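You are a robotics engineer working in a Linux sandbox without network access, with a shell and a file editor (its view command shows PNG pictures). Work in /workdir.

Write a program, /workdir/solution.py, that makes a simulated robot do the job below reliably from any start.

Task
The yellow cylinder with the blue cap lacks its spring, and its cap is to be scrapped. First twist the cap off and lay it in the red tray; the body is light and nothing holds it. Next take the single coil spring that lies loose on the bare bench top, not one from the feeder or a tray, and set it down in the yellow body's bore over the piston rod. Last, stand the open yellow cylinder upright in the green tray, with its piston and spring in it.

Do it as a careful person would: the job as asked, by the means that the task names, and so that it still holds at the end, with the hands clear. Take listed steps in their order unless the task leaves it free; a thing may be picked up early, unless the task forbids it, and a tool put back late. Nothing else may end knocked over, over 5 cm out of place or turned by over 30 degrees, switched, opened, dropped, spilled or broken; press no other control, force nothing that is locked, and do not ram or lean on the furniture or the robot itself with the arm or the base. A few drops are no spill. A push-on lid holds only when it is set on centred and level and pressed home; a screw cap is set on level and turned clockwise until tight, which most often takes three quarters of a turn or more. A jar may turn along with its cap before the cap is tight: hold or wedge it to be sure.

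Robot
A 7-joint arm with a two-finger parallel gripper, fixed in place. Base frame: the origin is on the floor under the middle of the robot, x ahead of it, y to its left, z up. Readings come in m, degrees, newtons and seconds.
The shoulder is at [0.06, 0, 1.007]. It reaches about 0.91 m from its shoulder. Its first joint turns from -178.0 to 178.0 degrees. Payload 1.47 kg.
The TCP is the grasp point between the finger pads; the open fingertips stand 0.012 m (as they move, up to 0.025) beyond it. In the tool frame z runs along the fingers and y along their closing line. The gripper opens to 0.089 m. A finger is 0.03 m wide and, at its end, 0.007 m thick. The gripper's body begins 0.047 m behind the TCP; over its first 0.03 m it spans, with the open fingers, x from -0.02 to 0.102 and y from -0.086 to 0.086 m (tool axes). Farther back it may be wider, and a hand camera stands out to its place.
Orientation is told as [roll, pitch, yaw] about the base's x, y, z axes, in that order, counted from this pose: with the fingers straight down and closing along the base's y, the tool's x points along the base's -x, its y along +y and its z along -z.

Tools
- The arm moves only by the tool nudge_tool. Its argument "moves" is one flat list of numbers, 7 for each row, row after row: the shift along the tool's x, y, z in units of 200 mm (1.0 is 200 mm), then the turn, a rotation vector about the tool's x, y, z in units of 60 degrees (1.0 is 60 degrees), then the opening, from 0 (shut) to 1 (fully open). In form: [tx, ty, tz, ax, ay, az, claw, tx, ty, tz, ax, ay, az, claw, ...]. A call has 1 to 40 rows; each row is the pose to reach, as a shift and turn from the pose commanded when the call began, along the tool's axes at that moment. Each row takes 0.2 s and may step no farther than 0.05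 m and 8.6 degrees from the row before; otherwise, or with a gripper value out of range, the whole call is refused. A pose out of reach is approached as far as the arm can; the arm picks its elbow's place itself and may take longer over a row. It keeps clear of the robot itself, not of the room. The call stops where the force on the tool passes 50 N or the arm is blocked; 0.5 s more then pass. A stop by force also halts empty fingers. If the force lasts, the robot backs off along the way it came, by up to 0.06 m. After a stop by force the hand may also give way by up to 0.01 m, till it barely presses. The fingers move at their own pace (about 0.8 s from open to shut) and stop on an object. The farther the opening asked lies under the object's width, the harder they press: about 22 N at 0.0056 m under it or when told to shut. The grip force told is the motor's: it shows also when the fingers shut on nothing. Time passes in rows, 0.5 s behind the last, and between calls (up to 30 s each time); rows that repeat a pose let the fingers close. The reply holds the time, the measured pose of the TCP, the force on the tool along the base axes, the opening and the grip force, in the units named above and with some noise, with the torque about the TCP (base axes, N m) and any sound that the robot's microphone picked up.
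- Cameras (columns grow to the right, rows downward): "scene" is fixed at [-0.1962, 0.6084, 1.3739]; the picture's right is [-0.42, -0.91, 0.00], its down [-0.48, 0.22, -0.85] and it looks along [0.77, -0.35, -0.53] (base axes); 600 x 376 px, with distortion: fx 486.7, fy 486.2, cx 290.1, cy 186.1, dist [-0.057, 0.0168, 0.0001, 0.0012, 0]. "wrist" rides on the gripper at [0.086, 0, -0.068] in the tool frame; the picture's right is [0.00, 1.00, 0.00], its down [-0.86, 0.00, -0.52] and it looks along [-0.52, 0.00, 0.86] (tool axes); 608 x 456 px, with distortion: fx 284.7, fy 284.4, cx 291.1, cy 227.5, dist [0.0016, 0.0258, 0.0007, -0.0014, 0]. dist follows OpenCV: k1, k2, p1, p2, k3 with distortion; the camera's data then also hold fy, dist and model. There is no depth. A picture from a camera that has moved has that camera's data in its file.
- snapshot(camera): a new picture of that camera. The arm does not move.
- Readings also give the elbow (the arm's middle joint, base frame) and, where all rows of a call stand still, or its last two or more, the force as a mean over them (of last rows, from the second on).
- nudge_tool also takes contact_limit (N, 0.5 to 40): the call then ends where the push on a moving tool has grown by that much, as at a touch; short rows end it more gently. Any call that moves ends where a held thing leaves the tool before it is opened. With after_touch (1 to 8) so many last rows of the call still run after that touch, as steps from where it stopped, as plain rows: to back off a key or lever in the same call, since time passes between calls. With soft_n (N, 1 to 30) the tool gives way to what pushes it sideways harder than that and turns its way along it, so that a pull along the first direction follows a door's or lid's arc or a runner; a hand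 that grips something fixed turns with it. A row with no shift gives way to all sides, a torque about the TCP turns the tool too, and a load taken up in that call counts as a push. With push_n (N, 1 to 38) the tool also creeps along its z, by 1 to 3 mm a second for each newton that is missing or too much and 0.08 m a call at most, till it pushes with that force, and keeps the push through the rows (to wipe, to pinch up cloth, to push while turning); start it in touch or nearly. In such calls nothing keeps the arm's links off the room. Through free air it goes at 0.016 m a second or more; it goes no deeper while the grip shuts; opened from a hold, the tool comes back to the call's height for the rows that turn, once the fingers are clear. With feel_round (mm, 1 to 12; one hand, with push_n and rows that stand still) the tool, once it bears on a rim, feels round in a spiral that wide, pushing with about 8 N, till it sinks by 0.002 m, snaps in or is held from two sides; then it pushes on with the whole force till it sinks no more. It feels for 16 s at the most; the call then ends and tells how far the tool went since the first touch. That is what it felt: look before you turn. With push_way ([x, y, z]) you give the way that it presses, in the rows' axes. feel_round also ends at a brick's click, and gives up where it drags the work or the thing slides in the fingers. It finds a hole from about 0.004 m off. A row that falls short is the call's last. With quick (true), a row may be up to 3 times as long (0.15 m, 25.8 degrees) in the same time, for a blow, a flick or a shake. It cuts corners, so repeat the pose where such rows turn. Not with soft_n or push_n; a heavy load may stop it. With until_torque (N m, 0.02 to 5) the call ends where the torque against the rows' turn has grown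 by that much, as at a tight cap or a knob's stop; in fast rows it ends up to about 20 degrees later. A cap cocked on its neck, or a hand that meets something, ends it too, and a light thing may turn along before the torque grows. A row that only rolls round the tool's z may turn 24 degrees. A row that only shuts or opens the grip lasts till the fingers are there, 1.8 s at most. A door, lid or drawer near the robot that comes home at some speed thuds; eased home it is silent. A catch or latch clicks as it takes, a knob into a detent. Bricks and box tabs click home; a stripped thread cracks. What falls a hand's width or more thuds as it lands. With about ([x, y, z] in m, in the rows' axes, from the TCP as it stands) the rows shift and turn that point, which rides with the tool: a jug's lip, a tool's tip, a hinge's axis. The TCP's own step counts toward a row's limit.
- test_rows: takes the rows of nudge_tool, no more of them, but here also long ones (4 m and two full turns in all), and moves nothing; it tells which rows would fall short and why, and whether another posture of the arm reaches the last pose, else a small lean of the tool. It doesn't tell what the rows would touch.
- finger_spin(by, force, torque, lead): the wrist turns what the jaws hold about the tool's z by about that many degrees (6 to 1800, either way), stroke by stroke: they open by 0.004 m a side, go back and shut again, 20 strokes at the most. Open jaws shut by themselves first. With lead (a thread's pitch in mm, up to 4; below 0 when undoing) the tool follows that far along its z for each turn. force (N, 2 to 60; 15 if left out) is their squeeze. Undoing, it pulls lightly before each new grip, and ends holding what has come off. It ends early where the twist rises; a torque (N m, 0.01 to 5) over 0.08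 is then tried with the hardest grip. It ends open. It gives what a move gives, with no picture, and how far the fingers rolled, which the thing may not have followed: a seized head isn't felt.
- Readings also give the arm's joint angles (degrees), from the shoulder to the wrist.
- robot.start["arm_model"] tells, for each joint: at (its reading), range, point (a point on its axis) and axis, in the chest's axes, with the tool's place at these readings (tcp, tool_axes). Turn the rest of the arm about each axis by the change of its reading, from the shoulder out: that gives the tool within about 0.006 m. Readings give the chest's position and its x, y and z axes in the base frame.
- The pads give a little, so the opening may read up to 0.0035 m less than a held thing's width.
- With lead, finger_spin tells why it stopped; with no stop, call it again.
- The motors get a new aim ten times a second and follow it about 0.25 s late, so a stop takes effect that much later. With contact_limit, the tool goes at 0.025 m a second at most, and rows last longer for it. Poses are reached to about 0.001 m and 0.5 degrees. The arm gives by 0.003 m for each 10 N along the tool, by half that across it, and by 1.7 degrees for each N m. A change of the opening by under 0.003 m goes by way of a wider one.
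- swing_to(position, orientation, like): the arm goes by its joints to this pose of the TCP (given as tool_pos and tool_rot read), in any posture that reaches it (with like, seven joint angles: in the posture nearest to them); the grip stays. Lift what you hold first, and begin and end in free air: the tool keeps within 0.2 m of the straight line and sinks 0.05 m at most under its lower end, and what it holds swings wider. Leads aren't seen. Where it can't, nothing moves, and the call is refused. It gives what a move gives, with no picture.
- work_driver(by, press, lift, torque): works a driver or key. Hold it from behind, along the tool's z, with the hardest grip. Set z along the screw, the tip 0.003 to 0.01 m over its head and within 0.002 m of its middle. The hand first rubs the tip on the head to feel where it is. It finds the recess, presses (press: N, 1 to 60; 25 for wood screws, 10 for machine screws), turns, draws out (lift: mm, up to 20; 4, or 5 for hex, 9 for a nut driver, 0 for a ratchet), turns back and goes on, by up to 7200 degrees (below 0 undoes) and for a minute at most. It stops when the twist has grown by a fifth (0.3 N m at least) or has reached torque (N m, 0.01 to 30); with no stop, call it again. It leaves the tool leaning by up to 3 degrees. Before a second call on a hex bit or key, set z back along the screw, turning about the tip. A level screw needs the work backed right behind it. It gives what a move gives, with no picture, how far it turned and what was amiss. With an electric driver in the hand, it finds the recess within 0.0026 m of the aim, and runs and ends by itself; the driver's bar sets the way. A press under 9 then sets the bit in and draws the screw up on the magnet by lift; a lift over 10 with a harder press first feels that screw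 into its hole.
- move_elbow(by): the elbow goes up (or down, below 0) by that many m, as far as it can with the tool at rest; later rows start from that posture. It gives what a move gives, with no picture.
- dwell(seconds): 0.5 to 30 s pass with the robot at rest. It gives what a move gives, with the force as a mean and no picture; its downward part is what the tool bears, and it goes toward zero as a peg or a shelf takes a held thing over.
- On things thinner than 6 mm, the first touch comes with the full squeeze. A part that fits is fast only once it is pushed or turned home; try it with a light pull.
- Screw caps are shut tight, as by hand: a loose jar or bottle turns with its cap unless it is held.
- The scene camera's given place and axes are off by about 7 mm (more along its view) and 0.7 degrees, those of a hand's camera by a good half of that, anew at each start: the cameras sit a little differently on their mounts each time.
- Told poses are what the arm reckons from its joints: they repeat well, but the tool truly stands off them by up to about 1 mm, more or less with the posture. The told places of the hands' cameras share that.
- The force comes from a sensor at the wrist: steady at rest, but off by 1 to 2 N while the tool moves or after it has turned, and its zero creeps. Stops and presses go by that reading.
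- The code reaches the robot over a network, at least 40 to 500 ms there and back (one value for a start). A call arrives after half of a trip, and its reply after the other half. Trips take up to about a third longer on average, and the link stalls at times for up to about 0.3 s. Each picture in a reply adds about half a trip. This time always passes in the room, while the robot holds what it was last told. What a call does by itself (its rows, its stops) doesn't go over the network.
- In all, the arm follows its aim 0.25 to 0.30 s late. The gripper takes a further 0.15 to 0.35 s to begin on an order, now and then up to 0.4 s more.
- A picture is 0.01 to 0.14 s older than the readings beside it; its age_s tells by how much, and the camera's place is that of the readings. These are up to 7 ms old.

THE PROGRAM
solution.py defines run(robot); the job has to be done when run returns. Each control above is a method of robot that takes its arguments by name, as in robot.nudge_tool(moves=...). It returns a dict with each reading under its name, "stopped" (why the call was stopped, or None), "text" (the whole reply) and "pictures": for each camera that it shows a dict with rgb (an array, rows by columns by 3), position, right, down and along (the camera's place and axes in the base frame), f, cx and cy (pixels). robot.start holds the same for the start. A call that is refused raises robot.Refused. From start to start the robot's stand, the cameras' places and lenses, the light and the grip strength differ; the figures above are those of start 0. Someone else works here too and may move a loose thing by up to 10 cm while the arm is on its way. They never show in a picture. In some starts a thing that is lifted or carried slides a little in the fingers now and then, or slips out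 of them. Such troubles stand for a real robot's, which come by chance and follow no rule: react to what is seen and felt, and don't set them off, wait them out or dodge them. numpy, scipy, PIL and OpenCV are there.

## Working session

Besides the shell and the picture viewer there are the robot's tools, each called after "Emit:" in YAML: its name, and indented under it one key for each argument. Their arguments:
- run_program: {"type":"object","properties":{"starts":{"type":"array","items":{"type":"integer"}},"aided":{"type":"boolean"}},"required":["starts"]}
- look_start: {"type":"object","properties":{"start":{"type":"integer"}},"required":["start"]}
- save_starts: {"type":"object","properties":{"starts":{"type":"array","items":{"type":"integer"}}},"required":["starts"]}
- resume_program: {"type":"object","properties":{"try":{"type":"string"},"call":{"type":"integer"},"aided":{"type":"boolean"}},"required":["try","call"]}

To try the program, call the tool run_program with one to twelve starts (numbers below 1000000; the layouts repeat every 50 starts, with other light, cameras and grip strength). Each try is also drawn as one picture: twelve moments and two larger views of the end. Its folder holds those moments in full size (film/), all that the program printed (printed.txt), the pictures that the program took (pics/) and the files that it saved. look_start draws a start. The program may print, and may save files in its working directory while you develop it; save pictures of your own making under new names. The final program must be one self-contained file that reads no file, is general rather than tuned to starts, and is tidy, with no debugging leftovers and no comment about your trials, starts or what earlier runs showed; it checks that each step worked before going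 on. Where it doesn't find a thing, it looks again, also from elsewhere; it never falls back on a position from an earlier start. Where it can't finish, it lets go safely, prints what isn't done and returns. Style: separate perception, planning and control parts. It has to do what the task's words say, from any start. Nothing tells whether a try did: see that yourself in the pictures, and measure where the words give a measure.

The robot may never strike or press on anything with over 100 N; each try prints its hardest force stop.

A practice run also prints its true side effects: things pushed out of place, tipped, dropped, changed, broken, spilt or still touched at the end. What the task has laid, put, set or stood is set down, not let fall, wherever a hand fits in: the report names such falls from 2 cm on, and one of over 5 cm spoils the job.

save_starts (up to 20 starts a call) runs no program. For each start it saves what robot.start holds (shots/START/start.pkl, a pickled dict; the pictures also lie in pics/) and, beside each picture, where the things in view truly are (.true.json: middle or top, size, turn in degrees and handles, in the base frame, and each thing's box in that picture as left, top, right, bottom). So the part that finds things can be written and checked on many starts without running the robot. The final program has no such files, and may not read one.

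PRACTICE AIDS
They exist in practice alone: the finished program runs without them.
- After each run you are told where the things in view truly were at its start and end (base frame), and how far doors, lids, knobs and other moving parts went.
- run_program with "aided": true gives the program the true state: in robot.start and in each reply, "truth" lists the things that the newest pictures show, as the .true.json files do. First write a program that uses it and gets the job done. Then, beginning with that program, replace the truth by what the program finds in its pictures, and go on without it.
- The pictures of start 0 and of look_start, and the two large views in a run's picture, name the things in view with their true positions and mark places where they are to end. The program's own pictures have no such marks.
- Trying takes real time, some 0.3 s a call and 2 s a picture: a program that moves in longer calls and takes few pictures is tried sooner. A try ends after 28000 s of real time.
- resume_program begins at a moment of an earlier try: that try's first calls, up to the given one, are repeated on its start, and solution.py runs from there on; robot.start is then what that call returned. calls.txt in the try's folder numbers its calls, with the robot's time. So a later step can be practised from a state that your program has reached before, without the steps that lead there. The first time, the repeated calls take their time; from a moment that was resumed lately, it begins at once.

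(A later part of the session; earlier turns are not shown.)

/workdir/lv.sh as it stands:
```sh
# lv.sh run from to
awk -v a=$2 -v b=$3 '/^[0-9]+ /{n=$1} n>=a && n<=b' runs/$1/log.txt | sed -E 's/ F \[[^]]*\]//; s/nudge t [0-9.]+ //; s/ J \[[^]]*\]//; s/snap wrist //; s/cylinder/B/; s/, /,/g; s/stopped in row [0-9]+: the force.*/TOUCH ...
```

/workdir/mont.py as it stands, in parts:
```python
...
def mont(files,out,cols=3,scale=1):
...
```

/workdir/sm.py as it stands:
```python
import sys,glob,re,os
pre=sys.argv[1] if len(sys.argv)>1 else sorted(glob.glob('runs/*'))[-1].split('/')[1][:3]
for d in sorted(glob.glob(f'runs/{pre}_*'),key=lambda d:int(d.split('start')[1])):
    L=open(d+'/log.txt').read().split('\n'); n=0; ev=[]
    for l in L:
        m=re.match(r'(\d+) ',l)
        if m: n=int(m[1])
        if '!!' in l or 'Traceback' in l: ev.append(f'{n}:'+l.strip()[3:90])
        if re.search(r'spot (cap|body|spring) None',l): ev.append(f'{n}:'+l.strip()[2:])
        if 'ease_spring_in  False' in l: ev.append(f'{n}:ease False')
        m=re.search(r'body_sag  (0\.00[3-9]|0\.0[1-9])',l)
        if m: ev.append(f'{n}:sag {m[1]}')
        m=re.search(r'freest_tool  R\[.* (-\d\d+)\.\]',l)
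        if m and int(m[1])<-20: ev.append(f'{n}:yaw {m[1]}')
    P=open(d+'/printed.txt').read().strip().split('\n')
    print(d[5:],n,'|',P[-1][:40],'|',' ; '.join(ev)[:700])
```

Emit:
run_program:
  starts: [21,22,23,24,25,26,27,29,30,31,32,33]
  aided: true

```text
start 21: the program ran to its end; ended at 185 s after 156 calls; force stops 0; side effects: none; picture: runs/020_start21/film.png
truly, at the start (base frame, m): finished narrow-bore cylinder middle [0.523, 0.481, 0.802], turned -45.0 degrees; coil spring middle [0.551, 0.396, 0.798], turned -45.0 degrees; yellow finished cylinder bore top [0.523, 0.481, 0.793], turned -75.0 degrees; good tray top [0.665, 0.34, 0.793], turned -45.0 degrees; cylinder cap middle [0.523, 0.481, 0.814], turned -45.0 degrees; parts tray middle [0.665, 0.34, 0.802], turned -45.0 degrees; parts tray middle [0.417, 0.587, 0.802], turned -45.0 degrees
truly, at the end (base frame, m): finished narrow-bore cylinder middle [0.665, 0.339, 0.806], turned -53.0 degrees; coil spring middle [0.665, 0.339, 0.809], turned -71.0 degrees; yellow finished cylinder bore top [0.665, 0.339, 0.797], turned -83.0 degrees; good tray top [0.665, 0.34, 0.793], turned -45.0 degrees; narrow piston middle [0.665, 0.338, 0.808], turned -83.0 degrees; parts tray middle [0.665, 0.34, 0.802], turned -45.0 degrees; cap feed button middle [0.838, 0.421, 0.84], slid to -0.0 (shut 0.0, open 0.004); spring feed button middle [0.875, 0.384, 0.84], slid to -0.0 (shut 0.0, open 0.004); test button middle [0.911, 0.348, 0.84], slid to -0.0 (shut 0.0, open 0.004); belt switch middle [0.882, 0.466, 0.849], turned to 0.0 degrees (shut -50.0, open 50.0); air valve middle [0.928, 0.42, 0.849], turned to 90.0 degrees (shut 0.0, open 90.0); reset button middle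 [0.948, 0.311, 0.84], slid to -0.0 (shut 0.0, open 0.004); emergency stop middle [1.026, 0.315, 0.862], slid to 0.0 (shut 0.0, open 0.008); cylinder cap middle [0.418, 0.589, 0.799], turned 96.0 degrees; parts tray middle [0.417, 0.587, 0.802], turned -45.0 degrees; tester guard lid middle [1.056, 0.463, 0.849], turned to -0.0 degrees (shut 0.0, open 100.0)
truly, parts that move: cap feed button slides from 0 (shut) to 4 (open) mm: -0 at the start, -0 to -0 on the way, -0 at the end; belt switch turns from -50 (shut) to 50 (open) degrees: 0 at the start, 0 to 0 on the way, 0 at the end; spring feed button slides from 0 (shut) to 4 (open) mm: -0 at the start, -0 to -0 on the way, -0 at the end; air valve turns from 0 (shut) to 90 (open) degrees: 90 at the start, 90 to 90 on the way, 90 at the end; test button slides from 0 (shut) to 4 (open) mm: -0 at the start, -0 to -0 on the way, -0 at the end; spring shuttle slides from 0 (shut) to 69 (open) mm: 0 at the start, 0 to 0 on the way, 0 at the end; reset button slides from 0 (shut) to 4 (open) mm: -0 at the start, -0 to -0 on the way, -0 at the end; emergency stop slides from 0 (shut) to 8 (open) mm: 0 at the start, 0 to 0 on the way, 0 at the end
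Done: the cap lies in the red tray, and the cylinder with its spring stands in the green tray.

start 22: the program ran to its end; ended at 189 s after 128 calls; force stops 0; side effects: none; picture: runs/020_start22/film.png
truly, at the start (base frame, m): finished narrow-bore cylinder middle [0.452, 0.41, 0.802], turned -45.0 degrees; coil spring middle [0.481, 0.325, 0.798], turned -45.0 degrees; yellow finished cylinder bore top [0.452, 0.41, 0.793], turned -75.0 degrees; good tray top [0.594, 0.269, 0.793], turned -45.0 degrees; cylinder cap middle [0.452, 0.41, 0.814], turned -45.0 degrees; narrow piston middle [0.452, 0.41, 0.804], turned -75.0 degrees; parts tray middle [0.594, 0.269, 0.802], turned -45.0 degrees; parts tray middle [0.346, 0.516, 0.802], turned -45.0 degrees; cap feed button middle [0.767, 0.35, 0.84], slid to -0.0 (shut 0.0, open 0.004)
truly, at the end (base frame, m): finished narrow-bore cylinder middle [0.594, 0.268, 0.806], turned -56.0 degrees; coil spring middle [0.593, 0.268, 0.809], turned -54.0 degrees; yellow finished cylinder bore top [0.594, 0.268, 0.797], turned -86.0 degrees; good tray top [0.594, 0.269, 0.793], turned -45.0 degrees; narrow piston middle [0.594, 0.269, 0.808], turned -86.0 degrees; parts tray middle [0.594, 0.269, 0.802], turned -45.0 degrees; cap feed button middle [0.767, 0.35, 0.84], slid to -0.0 (shut 0.0, open 0.004); spring feed button middle [0.804, 0.314, 0.84], slid to -0.0 (shut 0.0, open 0.004); test button middle [0.841, 0.277, 0.84], slid to -0.0 (shut 0.0, open 0.004); belt switch middle [0.812, 0.395, 0.849], turned to 0.0 degrees (shut -50.0, open 50.0); air valve middle [0.857, 0.35, 0.849], turned to 90.0 degrees (shut 0.0, open 90.0); reset button middle [0.877, 0.24, 0.84], slid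 to -0.0 (shut 0.0, open 0.004); main switch middle [0.902, 0.304, 0.849], turned to 90.0 degrees (shut 0.0, open 90.0); emergency stop middle [0.955, 0.244, 0.862], slid to 0.0 (shut 0.0, open 0.008); cylinder cap middle [0.347, 0.517, 0.799], turned 100.0 degrees; parts tray middle [0.346, 0.516, 0.802], turned -45.0 degrees
truly, parts that move: cap feed button slides from 0 (shut) to 4 (open) mm: -0 at the start, -0 to -0 on the way, -0 at the end; belt switch turns from -50 (shut) to 50 (open) degrees: 0 at the start, 0 to 0 on the way, 0 at the end; spring feed button slides from 0 (shut) to 4 (open) mm: -0 at the start, -0 to -0 on the way, -0 at the end; air valve turns from 0 (shut) to 90 (open) degrees: 90 at the start, 90 to 90 on the way, 90 at the end; test button slides from 0 (shut) to 4 (open) mm: -0 at the start, -0 to -0 on the way, -0 at the end; spring shuttle slides from 0 (shut) to 69 (open) mm: 0 at the start, 0 to 0 on the way, 0 at the end; reset button slides from 0 (shut) to 4 (open) mm: -0 at the start, -0 to -0 on the way, -0 at the end; main switch turns from 0 (shut) to 90 (open) degrees: 90 at the start, 90 to 90 on the way, 90 at the end
Done: the cap lies in the red tray, and the cylinder with its spring stands in the green tray.

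start 23: the program ran to its end; ended at 159 s after 131 calls; force stops 0; side effects: none; picture: runs/020_start23/film.png
truly, at the start (base frame, m): finished narrow-bore cylinder middle [0.488, 0.446, 0.802], turned -45.0 degrees; coil spring middle [0.516, 0.361, 0.798], turned -45.0 degrees; yellow finished cylinder bore top [0.488, 0.446, 0.793], turned -75.0 degrees; good tray top [0.629, 0.304, 0.793], turned -45.0 degrees; parts tray middle [0.382, 0.552, 0.802], turned -45.0 degrees; cylinder cap middle [0.488, 0.446, 0.814], turned -45.0 degrees
truly, at the end (base frame, m): finished narrow-bore cylinder middle [0.629, 0.304, 0.806], turned -55.0 degrees; coil spring middle [0.629, 0.304, 0.809], turned -52.0 degrees; yellow finished cylinder bore top [0.629, 0.304, 0.797], turned -85.0 degrees; good tray top [0.629, 0.304, 0.793], turned -45.0 degrees; narrow piston middle [0.63, 0.304, 0.808], turned -85.0 degrees; parts tray middle [0.629, 0.304, 0.802], turned -45.0 degrees; cap feed button middle [0.802, 0.386, 0.84], slid to -0.0 (shut 0.0, open 0.004); spring feed button middle [0.839, 0.349, 0.84], slid to -0.0 (shut 0.0, open 0.004); test button middle [0.876, 0.312, 0.84], slid to -0.0 (shut 0.0, open 0.004); belt switch middle [0.847, 0.43, 0.849], turned to 0.0 degrees (shut -50.0, open 50.0); air valve middle [0.892, 0.385, 0.849], turned to 90.0 degrees (shut 0.0, open 90.0); reset button middle [0.913, 0.275, 0.84], slid to -0.0 (shut 0.0, open 0.004); emergency stop middle [0.991, 0.28, 0.862], slid to 0.0 (shut 0.0, open 0.008); cylinder cap middle [0.383, 0.554, 0.799], turned 98.0 degrees; parts tray middle [0.382, 0.552, 0.802], turned -45.0 degrees; tester guard lid middle [1.021, 0.427, 0.849], turned to -0.0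 degrees (shut 0.0, open 100.0)
truly, parts that move: cap feed button slides from 0 (shut) to 4 (open) mm: -0 at the start, -0 to -0 on the way, -0 at the end; belt switch turns from -50 (shut) to 50 (open) degrees: 0 at the start, 0 to 0 on the way, 0 at the end; spring feed button slides from 0 (shut) to 4 (open) mm: -0 at the start, -0 to -0 on the way, -0 at the end; air valve turns from 0 (shut) to 90 (open) degrees: 90 at the start, 90 to 90 on the way, 90 at the end; test button slides from 0 (shut) to 4 (open) mm: -0 at the start, -0 to -0 on the way, -0 at the end; spring shuttle slides from 0 (shut) to 69 (open) mm: 0 at the start, 0 to 0 on the way, 0 at the end; reset button slides from 0 (shut) to 4 (open) mm: -0 at the start, -0 to -0 on the way, -0 at the end; emergency stop slides from 0 (shut) to 8 (open) mm: 0 at the start, 0 to 0 on the way, 0 at the end
Done: the cap lies in the red tray, and the cylinder with its spring stands in the green tray.

start 24: the program ran to its end; ended at 153 s after 128 calls; force stops 0; side effects: none; picture: runs/020_start24/film.png
truly, at the start (base frame, m): finished narrow-bore cylinder middle [0.417, 0.446, 0.802], turned -45.0 degrees; coil spring middle [0.445, 0.361, 0.798], turned -45.0 degrees; yellow finished cylinder bore top [0.417, 0.446, 0.793], turned -75.0 degrees; good tray top [0.558, 0.304, 0.793], turned -45.0 degrees; cylinder cap middle [0.417, 0.446, 0.814], turned -45.0 degrees; narrow piston middle [0.417, 0.446, 0.804], turned -75.0 degrees; parts tray middle [0.558, 0.304, 0.802], turned -45.0 degrees; parts tray middle [0.311, 0.552, 0.802], turned -45.0 degrees; cap feed button middle [0.732, 0.386, 0.84], slid to -0.0 (shut 0.0, open 0.004)
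truly, at the end (base frame, m): finished narrow-bore cylinder middle [0.558, 0.304, 0.806], turned -57.0 degrees; coil spring middle [0.558, 0.304, 0.809], turned -56.0 degrees; yellow finished cylinder bore top [0.558, 0.304, 0.797], turned -87.0 degrees; good tray top [0.558, 0.304, 0.793], turned -45.0 degrees; narrow piston middle [0.559, 0.303, 0.808], turned -87.0 degrees; parts tray middle [0.558, 0.304, 0.802], turned -45.0 degrees; cap feed button middle [0.732, 0.386, 0.84], slid to -0.0 (shut 0.0, open 0.004); spring feed button middle [0.768, 0.349, 0.84], slid to -0.0 (shut 0.0, open 0.004); test button middle [0.805, 0.312, 0.84], slid to -0.0 (shut 0.0, open 0.004); belt switch middle [0.776, 0.43, 0.849], turned to 0.0 degrees (shut -50.0, open 50.0); air valve middle [0.822, 0.385, 0.849], turned to 90.0 degrees (shut 0.0, open 90.0); reset button middle [0.842, 0.275, 0.84], slid to -0.0 (shut 0.0, open 0.004); main switch middle [0.867, 0.34, 0.849], turned to 90.0 degrees (shut 0.0, open 90.0); emergency stop middle [0.92, 0.28, 0.862], slid to 0.0 (shut 0.0, open 0.008); cylinder cap middle [0.312, 0.554, 0.799], turned 98.0 degrees; parts tray middle [0.311, 0.552, 0.802], turned -45.0 degrees
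truly, parts that move: cap feed button slides from 0 (shut) to 4 (open) mm: -0 at the start, -0 to -0 on the way, -0 at the end; belt switch turns from -50 (shut) to 50 (open) degrees: 0 at the start, 0 to 0 on the way, 0 at the end; spring feed button slides from 0 (shut) to 4 (open) mm: -0 at the start, -0 to -0 on the way, -0 at the end; air valve turns from 0 (shut) to 90 (open) degrees: 90 at the start, 90 to 90 on the way, 90 at the end; test button slides from 0 (shut) to 4 (open) mm: -0 at the start, -0 to -0 on the way, -0 at the end; spring shuttle slides from 0 (shut) to 69 (open) mm: 0 at the start, 0 to 0 on the way, 0 at the end; reset button slides from 0 (shut) to 4 (open) mm: -0 at the start, -0 to -0 on the way, -0 at the end; main switch turns from 0 (shut) to 90 (open) degrees: 90 at the start, 90 to 90 on the way, 90 at the end
Done: the cap lies in the red tray, and the cylinder with its spring stands in the green tray.

start 25: the program ran to its end; ended at 156 s after 130 calls; force stops 0; side effects: none; picture: runs/020_start25/film.png
truly, at the start (base frame, m): finished narrow-bore cylinder middle [0.523, 0.41, 0.802], turned -45.0 degrees; coil spring middle [0.551, 0.325, 0.798], turned -45.0 degrees; yellow finished cylinder bore top [0.523, 0.41, 0.793], turned -75.0 degrees; good tray top [0.665, 0.269, 0.793], turned -45.0 degrees; cylinder cap middle [0.523, 0.41, 0.814], turned -45.0 degrees; parts tray middle [0.417, 0.516, 0.802], turned -45.0 degrees; parts tray middle [0.665, 0.269, 0.802], turned -45.0 degrees
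truly, at the end (base frame, m): finished narrow-bore cylinder middle [0.665, 0.268, 0.806], turned -58.0 degrees; coil spring middle [0.666, 0.268, 0.809], turned -58.0 degrees; yellow finished cylinder bore top [0.665, 0.268, 0.797], turned -88.0 degrees; good tray top [0.665, 0.269, 0.793], turned -45.0 degrees; narrow piston middle [0.665, 0.268, 0.808], turned -88.0 degrees; parts tray middle [0.665, 0.269, 0.802], turned -45.0 degrees; cap feed button middle [0.838, 0.35, 0.84], slid to -0.0 (shut 0.0, open 0.004); spring feed button middle [0.875, 0.314, 0.84], slid to -0.0 (shut 0.0, open 0.004); test button middle [0.911, 0.277, 0.84], slid to -0.0 (shut 0.0, open 0.004); belt switch middle [0.882, 0.395, 0.849], turned to 0.0 degrees (shut -50.0, open 50.0); air valve middle [0.928, 0.35, 0.849], turned to 90.0 degrees (shut 0.0, open 90.0); reset button middle [0.948, 0.24, 0.84], slid to -0.0 (shut 0.0, open 0.004); main switch middle [0.973, 0.304, 0.849], turned to 90.0 degrees (shut 0.0, open 90.0); emergency stop middle [1.026, 0.244, 0.862], slid to 0.0 (shut 0.0, open 0.008); cylinder cap middle [0.416, 0.517, 0.799], turned 99.0 degrees; parts tray middle [0.417, 0.516, 0.802], turned -45.0 degrees
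truly, parts that move: cap feed button slides from 0 (shut) to 4 (open) mm: -0 at the start, -0 to -0 on the way, -0 at the end; belt switch turns from -50 (shut) to 50 (open) degrees: 0 at the start, 0 to 0 on the way, 0 at the end; spring feed button slides from 0 (shut) to 4 (open) mm: -0 at the start, -0 to -0 on the way, -0 at the end; air valve turns from 0 (shut) to 90 (open) degrees: 90 at the start, 90 to 90 on the way, 90 at the end; test button slides from 0 (shut) to 4 (open) mm: -0 at the start, -0 to -0 on the way, -0 at the end; spring shuttle slides from 0 (shut) to 69 (open) mm: 0 at the start, 0 to 0 on the way, 0 at the end; main switch turns from 0 (shut) to 90 (open) degrees: 90 at the start, 90 to 90 on the way, 90 at the end; reset button slides from 0 (shut) to 4 (open) mm: -0 at the start, -0 to -0 on the way, -0 at the end
Done: the cap lies in the red tray, and the cylinder with its spring stands in the green tray.

start 26: the program ran to its end; ended at 171 s after 129 calls; force stops 0; side effects: none; picture: runs/020_start26/film.png
truly, at the start (base frame, m): finished narrow-bore cylinder middle [0.452, 0.481, 0.802], turned -45.0 degrees; coil spring middle [0.481, 0.396, 0.798], turned -45.0 degrees; yellow finished cylinder bore top [0.452, 0.481, 0.793], turned -75.0 degrees; good tray top [0.594, 0.34, 0.793], turned -45.0 degrees; cylinder cap middle [0.452, 0.481, 0.814], turned -45.0 degrees; parts tray middle [0.594, 0.34, 0.802], turned -45.0 degrees; parts tray middle [0.346, 0.587, 0.802], turned -45.0 degrees
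truly, at the end (base frame, m): finished narrow-bore cylinder middle [0.593, 0.339, 0.806], turned -56.0 degrees; coil spring middle [0.594, 0.339, 0.809], turned -55.0 degrees; yellow finished cylinder bore top [0.593, 0.339, 0.797], turned -86.0 degrees; good tray top [0.594, 0.34, 0.793], turned -45.0 degrees; narrow piston middle [0.593, 0.339, 0.808], turned -86.0 degrees; parts tray middle [0.594, 0.34, 0.802], turned -45.0 degrees; cap feed button middle [0.767, 0.421, 0.84], slid to -0.0 (shut 0.0, open 0.004); spring feed button middle [0.804, 0.384, 0.84], slid to -0.0 (shut 0.0, open 0.004); test button middle [0.841, 0.348, 0.84], slid to -0.0 (shut 0.0, open 0.004); belt switch middle [0.812, 0.466, 0.849], turned to 0.0 degrees (shut -50.0, open 50.0); air valve middle [0.857, 0.42, 0.849], turned to 90.0 degrees (shut 0.0, open 90.0); reset button middle [0.877, 0.311, 0.84], slid to -0.0 (shut 0.0, open 0.004); main switch middle [0.902, 0.375, 0.849], turned to 90.0 degrees (shut 0.0, open 90.0); emergency stop middle [0.955, 0.315, 0.862], slid to 0.0 (shut 0.0, open 0.008); cylinder cap middle [0.346, 0.589, 0.799], turned 98.0 degrees; parts tray middle [0.346, 0.587, 0.802], turned -45.0 degrees
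truly, parts that move: cap feed button slides from 0 (shut) to 4 (open) mm: -0 at the start, -0 to -0 on the way, -0 at the end; belt switch turns from -50 (shut) to 50 (open) degrees: 0 at the start, 0 to 0 on the way, 0 at the end; spring feed button slides from 0 (shut) to 4 (open) mm: -0 at the start, -0 to -0 on the way, -0 at the end; air valve turns from 0 (shut) to 90 (open) degrees: 90 at the start, 90 to 90 on the way, 90 at the end; test button slides from 0 (shut) to 4 (open) mm: -0 at the start, -0 to -0 on the way, -0 at the end; spring shuttle slides from 0 (shut) to 69 (open) mm: 0 at the start, 0 to 0 on the way, 0 at the end; main switch turns from 0 (shut) to 90 (open) degrees: 90 at the start, 90 to 90 on the way, 90 at the end; reset button slides from 0 (shut) to 4 (open) mm: -0 at the start, -0 to -0 on the way, -0 at the end
Done: the cap lies in the red tray, and the cylinder with its spring stands in the green tray.

start 27: the program ran to its end; ended at 315 s after 259 calls; force stops 0; side effects: none; picture: runs/020_start27/film.png
truly, at the start (base frame, m): finished narrow-bore cylinder middle [0.523, 0.481, 0.802], turned -45.0 degrees; coil spring middle [0.552, 0.396, 0.798], turned -45.0 degrees; yellow finished cylinder bore top [0.523, 0.481, 0.793], turned -75.0 degrees; good tray top [0.665, 0.339, 0.793], turned -45.0 degrees; cylinder cap middle [0.523, 0.481, 0.814], turned -45.0 degrees; parts tray middle [0.417, 0.587, 0.802], turned -45.0 degrees; parts tray middle [0.665, 0.339, 0.802], turned -45.0 degrees
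truly, at the end (base frame, m): finished narrow-bore cylinder middle [0.664, 0.338, 0.806], turned -54.0 degrees; coil spring middle [0.664, 0.337, 0.809], turned -73.0 degrees; yellow finished cylinder bore top [0.664, 0.338, 0.797], turned -84.0 degrees; good tray top [0.665, 0.339, 0.793], turned -45.0 degrees; narrow piston middle [0.664, 0.338, 0.808], turned -84.0 degrees; parts tray middle [0.665, 0.339, 0.802], turned -45.0 degrees; cap feed button middle [0.838, 0.421, 0.84], slid to -0.0 (shut 0.0, open 0.004); spring feed button middle [0.875, 0.384, 0.84], slid to -0.0 (shut 0.0, open 0.004); test button middle [0.911, 0.347, 0.84], slid to -0.0 (shut 0.0, open 0.004); belt switch middle [0.882, 0.465, 0.849], turned to 0.0 degrees (shut -50.0, open 50.0); air valve middle [0.928, 0.42, 0.849], turned to 90.0 degrees (shut 0.0, open 90.0); reset button middle [0.948, 0.31, 0.84], slid to -0.0 (shut 0.0, open 0.004); main switch middle [0.973, 0.375, 0.849], turned to 90.0 degrees (shut 0.0, open 90.0); cylinder cap middle [0.419, 0.587, 0.799], turned 99.0 degrees; parts tray middle [0.417, 0.587, 0.802], turned -45.0 degrees; wide-bore cylinder body middle [1.06, 0.208, 0.806], turned -45.0 degrees
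truly, parts that move: cap feed button slides from 0 (shut) to 4 (open) mm: -0 at the start, -0 to -0 on the way, -0 at the end; belt switch turns from -50 (shut) to 50 (open) degrees: 0 at the start, 0 to 0 on the way, 0 at the end; spring feed button slides from 0 (shut) to 4 (open) mm: -0 at the start, -0 to -0 on the way, -0 at the end; air valve turns from 0 (shut) to 90 (open) degrees: 90 at the start, 90 to 90 on the way, 90 at the end; test button slides from 0 (shut) to 4 (open) mm: -0 at the start, -0 to -0 on the way, -0 at the end; spring shuttle slides from 0 (shut) to 69 (open) mm: 0 at the start, 0 to 0 on the way, 0 at the end; reset button slides from 0 (shut) to 4 (open) mm: -0 at the start, -0 to -0 on the way, -0 at the end; main switch turns from 0 (shut) to 90 (open) degrees: 90 at the start, 90 to 90 on the way, 90 at the end
Trying again: the spring sits askew in the fingers.
Trying again: the spring sits askew in the fingers.
Trying again: the spring sits askew in the fingers.
Trying again: the spring sits askew in the fingers.
Trying again: the spring sits askew in the fingers.
Done: the cap lies in the red tray, and the cylinder with its spring stands in the green tray.

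start 29: the program ran to its end; ended at 162 s after 131 calls; force stops 0; side effects: none; picture: runs/020_start29/film.png
truly, at the start (base frame, m): finished narrow-bore cylinder middle [0.488, 0.446, 0.802], turned -45.0 degrees; coil spring middle [0.516, 0.361, 0.798], turned -45.0 degrees; yellow finished cylinder bore top [0.488, 0.446, 0.793], turned -75.0 degrees; good tray top [0.629, 0.304, 0.793], turned -45.0 degrees; parts tray middle [0.629, 0.304, 0.802], turned -45.0 degrees
truly, at the end (base frame, m): finished narrow-bore cylinder middle [0.63, 0.304, 0.806], turned -55.0 degrees; coil spring middle [0.63, 0.304, 0.809], turned -52.0 degrees; yellow finished cylinder bore top [0.63, 0.304, 0.797], turned -85.0 degrees; good tray top [0.629, 0.304, 0.793], turned -45.0 degrees; narrow piston middle [0.63, 0.304, 0.808], turned -85.0 degrees; parts tray middle [0.629, 0.304, 0.802], turned -45.0 degrees; cap feed button middle [0.802, 0.386, 0.84], slid to -0.0 (shut 0.0, open 0.004); spring feed button middle [0.839, 0.349, 0.84], slid to -0.0 (shut 0.0, open 0.004); test button middle [0.876, 0.312, 0.84], slid to -0.0 (shut 0.0, open 0.004); belt switch middle [0.847, 0.43, 0.849], turned to 0.0 degrees (shut -50.0, open 50.0); air valve middle [0.892, 0.385, 0.849], turned to 90.0 degrees (shut 0.0, open 90.0); reset button middle [0.913, 0.275, 0.84], slid to -0.0 (shut 0.0, open 0.004); main switch middle [0.937, 0.34, 0.849], turned to 90.0 degrees (shut 0.0, open 90.0); emergency stop middle [0.991, 0.28, 0.862], slid to 0.0 (shut 0.0, open 0.008); cylinder cap middle [0.382, 0.553, 0.799], turned 97.0 degrees; parts tray middle [0.382, 0.552, 0.802], turned -45.0 degrees
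truly, parts that move: cap feed button slides from 0 (shut) to 4 (open) mm: -0 at the start, -0 to -0 on the way, -0 at the end; belt switch turns from -50 (shut) to 50 (open) degrees: 0 at the start, 0 to 0 on the way, 0 at the end; spring feed button slides from 0 (shut) to 4 (open) mm: -0 at the start, -0 to -0 on the way, -0 at the end; air valve turns from 0 (shut) to 90 (open) degrees: 90 at the start, 90 to 90 on the way, 90 at the end; test button slides from 0 (shut) to 4 (open) mm: -0 at the start, -0 to -0 on the way, -0 at the end; spring shuttle slides from 0 (shut) to 69 (open) mm: 0 at the start, 0 to 0 on the way, 0 at the end; reset button slides from 0 (shut) to 4 (open) mm: -0 at the start, -0 to -0 on the way, -0 at the end; main switch turns from 0 (shut) to 90 (open) degrees: 90 at the start, 90 to 90 on the way, 90 at the end
Done: the cap lies in the red tray, and the cylinder with its spring stands in the green tray.

start 30: the program ran to its end; ended at 199 s after 134 calls; force stops 0; side effects: none; picture: runs/020_start30/film.png
truly, at the start (base frame, m): finished narrow-bore cylinder middle [0.523, 0.41, 0.802], turned -45.0 degrees; coil spring middle [0.551, 0.325, 0.798], turned -45.0 degrees; yellow finished cylinder bore top [0.523, 0.41, 0.793], turned -75.0 degrees; good tray top [0.665, 0.269, 0.793], turned -45.0 degrees; cylinder cap middle [0.523, 0.41, 0.814], turned -45.0 degrees; parts tray middle [0.417, 0.516, 0.802], turned -45.0 degrees; parts tray middle [0.665, 0.269, 0.802], turned -45.0 degrees
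truly, at the end (base frame, m): finished narrow-bore cylinder middle [0.665, 0.268, 0.806], turned -55.0 degrees; coil spring middle [0.665, 0.268, 0.809], turned -55.0 degrees; yellow finished cylinder bore top [0.665, 0.268, 0.797], turned -85.0 degrees; good tray top [0.665, 0.269, 0.793], turned -45.0 degrees; narrow piston middle [0.665, 0.268, 0.808], turned -85.0 degrees; parts tray middle [0.665, 0.269, 0.802], turned -45.0 degrees; cap feed button middle [0.838, 0.35, 0.84], slid to -0.0 (shut 0.0, open 0.004); spring feed button middle [0.875, 0.314, 0.84], slid to -0.0 (shut 0.0, open 0.004); test button middle [0.911, 0.277, 0.84], slid to -0.0 (shut 0.0, open 0.004); belt switch middle [0.882, 0.395, 0.849], turned to 0.0 degrees (shut -50.0, open 50.0); air valve middle [0.928, 0.35, 0.849], turned to 90.0 degrees (shut 0.0, open 90.0); reset button middle [0.948, 0.24, 0.84], slid to -0.0 (shut 0.0, open 0.004); main switch middle [0.973, 0.304, 0.849], turned to 90.0 degrees (shut 0.0, open 90.0); emergency stop middle [1.026, 0.244, 0.862], slid to 0.0 (shut 0.0, open 0.008); cylinder cap middle [0.416, 0.517, 0.799], turned 99.0 degrees; parts tray middle [0.417, 0.516, 0.802], turned -45.0 degrees
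truly, parts that move: cap feed button slides from 0 (shut) to 4 (open) mm: -0 at the start, -0 to -0 on the way, -0 at the end; belt switch turns from -50 (shut) to 50 (open) degrees: 0 at the start, 0 to 0 on the way, 0 at the end; spring feed button slides from 0 (shut) to 4 (open) mm: -0 at the start, -0 to -0 on the way, -0 at the end; air valve turns from 0 (shut) to 90 (open) degrees: 90 at the start, 90 to 90 on the way, 90 at the end; test button slides from 0 (shut) to 4 (open) mm: -0 at the start, -0 to -0 on the way, -0 at the end; spring shuttle slides from 0 (shut) to 69 (open) mm: 0 at the start, 0 to 0 on the way, 0 at the end; reset button slides from 0 (shut) to 4 (open) mm: -0 at the start, -0 to -0 on the way, -0 at the end; main switch turns from 0 (shut) to 90 (open) degrees: 90 at the start, 90 to 90 on the way, 90 at the end
Done: the cap lies in the red tray, and the cylinder with its spring stands in the green tray.

start 31: the program ran to its end; ended at 200 s after 169 calls; force stops 0; side effects: none; picture: runs/020_start31/film.png
truly, at the start (base frame, m): finished narrow-bore cylinder middle [0.452, 0.481, 0.802], turned -45.0 degrees; coil spring middle [0.481, 0.396, 0.798], turned -45.0 degrees; yellow finished cylinder bore top [0.452, 0.481, 0.793], turned -75.0 degrees; good tray top [0.594, 0.34, 0.793], turned -45.0 degrees; parts tray middle [0.346, 0.587, 0.802], turned -45.0 degrees
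truly, at the end (base frame, m): finished narrow-bore cylinder middle [0.597, 0.338, 0.806], turned -55.0 degrees; coil spring middle [0.597, 0.338, 0.809], turned -55.0 degrees; yellow finished cylinder bore top [0.597, 0.338, 0.797], turned -85.0 degrees; good tray top [0.594, 0.34, 0.793], turned -45.0 degrees; narrow piston middle [0.597, 0.338, 0.808], turned -85.0 degrees; parts tray middle [0.594, 0.34, 0.802], turned -45.0 degrees; cap feed button middle [0.767, 0.421, 0.84], slid to -0.0 (shut 0.0, open 0.004); spring feed button middle [0.804, 0.384, 0.84], slid to -0.0 (shut 0.0, open 0.004); test button middle [0.841, 0.348, 0.84], slid to -0.0 (shut 0.0, open 0.004); belt switch middle [0.812, 0.466, 0.849], turned to 0.0 degrees (shut -50.0, open 50.0); air valve middle [0.857, 0.42, 0.849], turned to 90.0 degrees (shut 0.0, open 90.0); reset button middle [0.877, 0.311, 0.84], slid to -0.0 (shut 0.0, open 0.004); main switch middle [0.902, 0.375, 0.849], turned to 90.0 degrees (shut 0.0, open 90.0); emergency stop middle [0.955, 0.315, 0.862], slid to 0.0 (shut 0.0, open 0.008); cylinder cap middle [0.346, 0.587, 0.799], turned 98.0 degrees; parts tray middle [0.346, 0.587, 0.802], turned -45.0 degrees
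truly, parts that move: cap feed button slides from 0 (shut) to 4 (open) mm: -0 at the start, -0 to -0 on the way, -0 at the end; belt switch turns from -50 (shut) to 50 (open) degrees: 0 at the start, 0 to 0 on the way, 0 at the end; spring feed button slides from 0 (shut) to 4 (open) mm: -0 at the start, -0 to -0 on the way, -0 at the end; air valve turns from 0 (shut) to 90 (open) degrees: 90 at the start, 90 to 90 on the way, 90 at the end; test button slides from 0 (shut) to 4 (open) mm: -0 at the start, -0 to -0 on the way, -0 at the end; reset button slides from 0 (shut) to 4 (open) mm: -0 at the start, -0 to -0 on the way, -0 at the end; spring shuttle slides from 0 (shut) to 69 (open) mm: 0 at the start, 0 to 0 on the way, 0 at the end; emergency stop slides from 0 (shut) to 8 (open) mm: 0 at the start, 0 to 0 on the way, 0 at the end
Done: the cap lies in the red tray, and the cylinder with its spring stands in the green tray.

start 32: the program ran to its end; ended at 157 s after 136 calls; force stops 0; side effects: none; picture: runs/020_start32/film.png
truly, at the start (base frame, m): finished narrow-bore cylinder middle [0.523, 0.481, 0.802], turned -45.0 degrees; coil spring middle [0.551, 0.396, 0.798], turned -45.0 degrees; yellow finished cylinder bore top [0.523, 0.481, 0.793], turned -75.0 degrees; good tray top [0.665, 0.34, 0.793], turned -45.0 degrees; cylinder cap middle [0.523, 0.481, 0.814], turned -45.0 degrees; parts tray middle [0.417, 0.587, 0.802], turned -45.0 degrees
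truly, at the end (base frame, m): finished narrow-bore cylinder middle [0.665, 0.339, 0.806], turned -53.0 degrees; coil spring middle [0.665, 0.339, 0.809], turned -50.0 degrees; yellow finished cylinder bore top [0.665, 0.339, 0.797], turned -83.0 degrees; good tray top [0.665, 0.34, 0.793], turned -45.0 degrees; narrow piston middle [0.665, 0.338, 0.808], turned -83.0 degrees; parts tray middle [0.665, 0.34, 0.802], turned -45.0 degrees; cap feed button middle [0.838, 0.421, 0.84], slid to -0.0 (shut 0.0, open 0.004); spring feed button middle [0.875, 0.384, 0.84], slid to -0.0 (shut 0.0, open 0.004); test button middle [0.911, 0.348, 0.84], slid to -0.0 (shut 0.0, open 0.004); belt switch middle [0.882, 0.466, 0.849], turned to 0.0 degrees (shut -50.0, open 50.0); air valve middle [0.928, 0.42, 0.849], turned to 90.0 degrees (shut 0.0, open 90.0); reset button middle [0.948, 0.311, 0.84], slid to -0.0 (shut 0.0, open 0.004); main switch middle [0.973, 0.375, 0.849], turned to 90.0 degrees (shut 0.0, open 90.0); emergency stop middle [1.026, 0.315, 0.862], slid to 0.0 (shut 0.0, open 0.008); cylinder cap middle [0.417, 0.587, 0.799], turned 98.0 degrees; parts tray middle [0.417, 0.587, 0.802], turned -45.0 degrees
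truly, parts that move: cap feed button slides from 0 (shut) to 4 (open) mm: -0 at the start, -0 to -0 on the way, -0 at the end; belt switch turns from -50 (shut) to 50 (open) degrees: 0 at the start, 0 to 0 on the way, 0 at the end; spring feed button slides from 0 (shut) to 4 (open) mm: -0 at the start, -0 to -0 on the way, -0 at the end; air valve turns from 0 (shut) to 90 (open) degrees: 90 at the start, 90 to 90 on the way, 90 at the end; test button slides from 0 (shut) to 4 (open) mm: -0 at the start, -0 to -0 on the way, -0 at the end; spring shuttle slides from 0 (shut) to 69 (open) mm: 0 at the start, 0 to 0 on the way, 0 at the end; main switch turns from 0 (shut) to 90 (open) degrees: 90 at the start, 90 to 90 on the way, 90 at the end; reset button slides from 0 (shut) to 4 (open) mm: -0 at the start, -0 to -0 on the way, -0 at the end
Done: the cap lies in the red tray, and the cylinder with its spring stands in the green tray.

start 33: the program ran to its end; ended at 165 s after 132 calls; force stops 0; side effects: none; picture: runs/020_start33/film.png
truly, at the start (base frame, m): finished narrow-bore cylinder middle [0.452, 0.41, 0.802], turned -45.0 degrees; coil spring middle [0.481, 0.325, 0.798], turned -45.0 degrees; yellow finished cylinder bore top [0.452, 0.41, 0.793], turned -75.0 degrees; good tray top [0.594, 0.269, 0.793], turned -45.0 degrees; parts tray middle [0.594, 0.269, 0.802], turned -45.0 degrees
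truly, at the end (base frame, m): finished narrow-bore cylinder middle [0.595, 0.269, 0.806], turned -56.0 degrees; coil spring middle [0.594, 0.268, 0.809], turned -53.0 degrees; yellow finished cylinder bore top [0.595, 0.269, 0.797], turned -86.0 degrees; good tray top [0.594, 0.269, 0.793], turned -45.0 degrees; narrow piston middle [0.595, 0.269, 0.808], turned -86.0 degrees; parts tray middle [0.594, 0.269, 0.802], turned -45.0 degrees; cap feed button middle [0.767, 0.35, 0.84], slid to -0.0 (shut 0.0, open 0.004); spring feed button middle [0.804, 0.314, 0.84], slid to -0.0 (shut 0.0, open 0.004); test button middle [0.841, 0.277, 0.84], slid to -0.0 (shut 0.0, open 0.004); belt switch middle [0.812, 0.395, 0.849], turned to 0.0 degrees (shut -50.0, open 50.0); air valve middle [0.857, 0.35, 0.849], turned to 90.0 degrees (shut 0.0, open 90.0); reset button middle [0.877, 0.24, 0.84], slid to -0.0 (shut 0.0, open 0.004); main switch middle [0.902, 0.304, 0.849], turned to 90.0 degrees (shut 0.0, open 90.0); emergency stop middle [0.955, 0.244, 0.862], slid to 0.0 (shut 0.0, open 0.008); cylinder cap middle [0.347, 0.517, 0.799], turned 100.0 degrees; parts tray middle [0.346, 0.516, 0.802], turned -45.0 degrees
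truly, parts that move: cap feed button slides from 0 (shut) to 4 (open) mm: -0 at the start, -0 to -0 on the way, -0 at the end; belt switch turns from -50 (shut) to 50 (open) degrees: 0 at the start, 0 to 0 on the way, 0 at the end; spring feed button slides from 0 (shut) to 4 (open) mm: -0 at the start, -0 to -0 on the way, -0 at the end; air valve turns from 0 (shut) to 90 (open) degrees: 90 at the start, 90 to 90 on the way, 90 at the end; test button slides from 0 (shut) to 4 (open) mm: -0 at the start, -0 to -0 on the way, -0 at the end; spring shuttle slides from 0 (shut) to 69 (open) mm: 0 at the start, 0 to 0 on the way, 0 at the end; reset button slides from 0 (shut) to 4 (open) mm: -0 at the start, -0 to -0 on the way, -0 at the end; main switch turns from 0 (shut) to 90 (open) degrees: 90 at the start, 90 to 90 on the way, 90 at the end
Done: the cap lies in the red tray, and the cylinder with its spring stands in the green tray.
```

```bash
cd /workdir; python3 sm.py 020; grep -n -B3 -A1 "askew" runs/020_start27/log.txt | grep -E "fit_spring  T|snap" | cut -c1-170; for s in 21 22 23 24 25 26 27 29 30 31 32 33; do echo -n "$s: "; grep -E "fit_spring  Thing" runs/020_start$s/log.txt | sed -E 's/.*\],([0-9.-]+)\).*/\1/' | tr '\n' ' '; echo; done
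```

```text
020_start21 156 | Done: the cap lies in the red tray, and  | 103:ease False
020_start22 128 | Done: the cap lies in the red tray, and  | 
020_start23 131 | Done: the cap lies in the red tray, and  | 
020_start24 128 | Done: the cap lies in the red tray, and  | 
020_start25 130 | Done: the cap lies in the red tray, and  | 
020_start26 129 | Done: the cap lies in the red tray, and  | 
020_start27 259 | Done: the cap lies in the red tray, and  | 91:spring_foot Setback('the spring sits askew in the fingers') ; 91:fit_spring Setback('the spring sits askew in the fingers') ; 114:spring_foot Setback('the spring sits askew in the fingers') ; 114:fit_spring Setback('the spring sits askew in the fingers') ; 137:spring_foot Setback('the spring sits askew in the fingers') ; 137:fit_spring Setback('the spring sits askew in the fingers') ; 159:spring_foot Setback('the spring sits askew in the fingers') ; 159:fit_spring Setback('the spring sits askew in the fingers') ; 179:spring_foot Setback('the spring sits askew in the fingers') ; 179:fit_spring Setback('the spring sits askew in the fingers')
020_start29 131 | Done: the cap lies in the red tray, and  | 
020_start30 134 | Done: the cap lies in the red tray, and  | 
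020_start31 169 | Done: the cap lies in the red tray, and  | 92:ease False ; 108:ease False
020_start32 136 | Done: the cap lies in the red tray, and  | 
020_start33 132 | Done: the cap lies in the red tray, and  | 
148-91 snap wrist  cylinder[0.524, 0.48, 0.802]t0 cap[0.419, 0.587, 0.799]t0 spring[0.568, 0.317, 0.807]t1
149-   > fit_spring  Thing([0.5711 0.3165 0.8072],0.128)
186-114 snap wrist  cylinder[0.524, 0.48, 0.802]t0 cap[0.419, 0.587, 0.799]t0 spring[0.568, 0.317, 0.807]t0
187-   > fit_spring  Thing([0.5704 0.3168 0.8074],0.232)
224-137 snap wrist  cylinder[0.524, 0.48, 0.802]t0 cap[0.419, 0.587, 0.799]t0 spring[0.568, 0.317, 0.807]t1
225-   > fit_spring  Thing([0.5711 0.3175 0.8068],0.205)
261-159 snap wrist  cylinder[0.524, 0.48, 0.802]t0 cap[0.419, 0.587, 0.799]t0 spring[0.568, 0.319, 0.807]t1
262-   > fit_spring  Thing([0.5684 0.3183 0.8074],0.169)
296-179 snap wrist  cylinder[0.524, 0.48, 0.802]t0 cap[0.419, 0.587, 0.799]t0 spring[0.568, 0.319, 0.806]t1
297-   > fit_spring  Thing([0.5668 0.3192 0.8064],0.145)
21: 0.384 0.37 0.453 0.5 0.43 0.475 0.476 0.72 0.585 0.654 
22: 0.368 0.388 0.49 0.5 0.64 0.679 
23: 0.402 0.432 0.556 0.469 0.563 0.624 
24: 0.478 0.483 0.531 0.534 0.737 0.654 
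25: 0.284 0.348 0.45 0.599 0.619 0.628 
26: 0.366 0.445 0.417 0.416 0.578 0.576 
27: 0.278 0.327 0.347 0.387 0.395 0.429 0.389 0.323 0.394 0.128 0.318 0.376 0.509 0.232 0.317 0.377 0.48 0.205 0.381 0.458 0.414 0.169 0.385 0.39 0.418 0.145 0.323 0.425 0.411 0.299 0.561 
29: 0.434 0.385 0.459 0.587 0.569 0.793 
30: 0.392 0.357 0.439 0.538 0.482 0.567 
31: 0.399 0.49 0.498 0.479 0.679 0.714 0.637 0.658 
32: 0.383 0.449 0.478 0.493 0.611 0.667 
33: 0.378 0.394 0.459 0.466 0.596 0.745 
```

```bash
cd /workdir && ./lv.sh 020_start27 62 92; ls runs/020_start27/pics | head -80 | tr '\n' ' '; cat mont.py
```

```text
62  B[0.524,0.48,0.802]t0 cap[0.419,0.587,0.799]t0 spring[0.552,0.396,0.798]t0
   > spot red tray Thing([0.4186 0.5874 0.7903],[0.419 0.587 0.788 0.108 0.12 ])
   > cap_is_scrapped  True
63 [0.5236,0.4798,0.9472] [-0.1,0.2,0.9] w 0.0508 g 0.0   
64  B[0.524,0.48,0.802]t0 cap[0.419,0.587,0.799]t0 spring[0.552,0.396,0.798]t0
   > spot body Thing([0.5252 0.4785 0.7903],0.1920)
65 [0.5609,0.479,0.8732] [-0.1,-0.2,0.8] w 0.0508 g 0.1   
66  B[0.524,0.48,0.802]t0 cap[0.419,0.587,0.799]t0 spring[0.552,0.396,0.798]t0
   > spot body Thing([0.524  0.4795 0.7903],0.2989)
   > spring_is_seated  False
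   > spring_is_fitted  False
67 [0.5236,0.48,0.9474] [0.0,-0.3,0.9] w 0.0508 g 0.1   
68  B[0.524,0.48,0.802]t0 cap[0.419,0.587,0.799]t0 spring[0.552,0.396,0.798]t0
   > spot body Thing([0.5237 0.4791 0.7903],0.1829)
   > freest_tool  R[0. 0. 1.]
69 [0.5236,0.4798,0.9466] [0.4,0.0,0.9] w 0.0288 g 0.1   
70  B[0.524,0.48,0.802]t0 cap[0.419,0.587,0.799]t0 spring[0.552,0.396,0.798]t0
   > fit_spring  Thing([0.5521 0.396  0.7988],0.278)
   > spot spring Thing([0.5521 0.396  0.7988],0.278)
71 [0.5518,0.3965,0.9479] [-0.3,0.0,-6.2] w 0.0288 g 0.0   
72  B[0.524,0.48,0.802]t0 cap[0.419,0.587,0.799]t0 spring[0.552,0.396,0.798]t0
   > fit_spring  Thing([0.5514 0.3961 0.7988],0.327)
   > spot spring Thing([0.5514 0.3961 0.7988],0.327)
   > freest_tool  R[ 0.  0. -6.]
73 [0.5515,0.3951,0.8721] [-0.3,0.0,-6.3] w 0.0288 g 0.0   
74  B[0.524,0.48,0.802]t0 cap[0.419,0.587,0.799]t0 spring[0.569,0.317,0.798]t0
   > fit_spring  Thing([0.5695 0.3173 0.7988],0.347)
   > spot spring Thing([0.5695 0.3173 0.7988],0.347)
75 [0.5701,0.3174,0.8724] [0.3,-0.1,-6.0] w 0.0288 g 0.1   
76  B[0.524,0.48,0.802]t0 cap[0.419,0.587,0.799]t0 spring[0.569,0.317,0.798]t0
   > fit_spring  Thing([0.5682 0.3173 0.7988],0.387)
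   > spot spring Thing([0.5682 0.3173 0.7988],0.387)
77 [0.568,0.3167,0.9477] [0.2,0.1,-12.9] w 0.0288 g 0.0   
78  B[0.524,0.48,0.802]t0 cap[0.419,0.587,0.799]t0 spring[0.569,0.317,0.798]t0
   > fit_spring  Thing([0.5667 0.3186 0.7988],0.395)
   > spot spring Thing([0.5667 0.3186 0.7988],0.395)
   > freest_tool  R[0. 0. 2.]
79 [0.5679,0.3186,0.8742] [-0.1,-0.3,1.8] w 0.0288 g 0.1   
80  B[0.524,0.48,0.802]t0 cap[0.419,0.587,0.799]t0 spring[0.569,0.317,0.798]t0
   > fit_spring  Thing([0.5654 0.3159 0.7988],0.429)
   > spot spring Thing([0.5654 0.3159 0.7988],0.429)
81  B[0.524,0.48,0.802]t0 cap[0.419,0.587,0.799]t0 spring[0.569,0.317,0.798]t0
   > fit_spring  Thing([0.5677 0.3185 0.7988],0.389)
   > spot spring Thing([0.5677 0.3185 0.7988],0.389)
82  B[0.524,0.48,0.802]t0 cap[0.419,0.587,0.799]t0 spring[0.569,0.317,0.798]t0
   > fit_spring  Thing([0.5676 0.317  0.7988],0.323)
   > spot spring Thing([0.5676 0.317  0.7988],0.323)
83 [0.5662,0.3174,0.8723] [-0.2,0.0,1.8] w 0.0288 g 0.2   
84 [0.5679,0.3171,0.8731] [-0.2,0.0,1.8] w 0.0288 g 0.2   
85 [0.5678,0.3171,0.8741] [-0.2,0.0,1.8] w 0.0288 g 0.0   
86 [0.5674,0.3171,0.8271] [-0.3,0.0,1.8] w 0.0288 g 0.0 {'contact_limit': 3.0}  
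87  B[0.524,0.48,0.802]t0 cap[0.419,0.587,0.799]t0 spring[0.569,0.317,0.798]t0
   > fit_spring  Thing([0.5692 0.3171 0.7988],0.394)
88 [0.5677,0.3173,0.8281] [-0.2,0.0,1.8] w 0.0173 g 24.0   
89 [0.5677,0.3173,0.8281] [-0.2,0.0,1.8] w 0.0173 g 23.8   
90 [0.5676,0.3172,0.8365] [-0.2,-0.1,1.8] w 0.0173 g 24.1   
91  B[0.524,0.48,0.802]t0 cap[0.419,0.587,0.799]t0 spring[0.568,0.317,0.807]t1
   > fit_spring  Thing([0.5711 0.3165 0.8072],0.128)
   !! spring_foot Setback('the spring sits askew in the fingers')
   !! fit_spring Setback('the spring sits askew in the fingers')
92 [0.5672,0.3169,0.828] [-0.3,0.0,1.8] w 0.0173 g 23.6 {'contact_limit': 2.0} TOUCH
000_scene.json 000_scene.png 000_wrist.json 000_wrist.png 001_wrist.json 001_wrist.png 009_wrist.json 009_wrist.png 012_wrist.json 012_wrist.png 015_wrist.json 015_wrist.png 017_wrist.json 017_wrist.png 019_wrist.json 019_wrist.png 022_wrist.json 022_wrist.png 024_wrist.json 024_wrist.png 026_wrist.json 026_wrist.png 029_wrist.json 029_wrist.png 031_wrist.json 031_wrist.png 034_wrist.json 034_wrist.png 036_wrist.json 036_wrist.png 048_wrist.json 048_wrist.png 050_wrist.json 050_wrist.png 055_wrist.json 055_wrist.png 060_wrist.json 060_wrist.png 063_wrist.json 063_wrist.png 065_wrist.json 065_wrist.png 068_wrist.json 068_wrist.png 074_wrist.json 074_wrist.png 076_wrist.json 076_wrist.png 079_wrist.json 079_wrist.png 081_wrist.json 081_wrist.png 083_wrist.json 083_wrist.png 086_wrist.json 086_wrist.png 088_wrist.json 088_wrist.png 090_wrist.json 090_wrist.png 093_wrist.json 093_wrist.png 095_wrist.json 095_wrist.png 096_wrist.json 096_wrist.png 097_wrist.json 097_wrist.png 103_wrist.json 103_wrist.png 108_wrist.json 108_wrist.png 114_wrist.json 114_wrist.png 116_wrist.json 116_wrist.png 119_wrist.json 119_wrist.png 122_wrist.json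 122_wrist.png import sys,cv2,numpy as np
def mont(files,out,cols=3,scale=1):
    ims=[cv2.imread(f) if isinstance(f,str) else f for f in files]
    ims=[cv2.resize(i,None,fx=scale,fy=scale,interpolation=cv2.INTER_CUBIC if scale>1 else cv2.INTER_AREA) for i in ims]
    h=max(i.shape[0] for i in ims);w=max(i.shape[1] for i in ims)
    rows=(len(ims)+cols-1)//cols
    M=np.zeros((rows*h,cols*w,3),np.uint8)
    for k,i in enumerate(ims):
        M[k//cols*h:k//cols*h+i.shape[0],k%cols*w:k%cols*w+i.shape[1]]=i
    cv2.imwrite(out,M)
if __name__=='__main__':
    mont(sys.argv[4:],sys.argv[1],int(sys.argv[2]),float(sys.argv[3]))
```

```bash
cd /workdir && python3 - <<'EOF'
import cv2
from mont import mont
d='runs/020_start27/pics/'
ims=[cv2.imread(d+f'{n}_wrist.png') for n in ('095','103','108')]
crops=[cv2.resize(i[150:302,190:393],None,fx=3,fy=3,interpolation=cv2.INTER_CUBIC)[:456,:608] for i in ims]
mont(ims+crops,'v/a.png',3,0.8)
EOF
```

```text
(no output)
```

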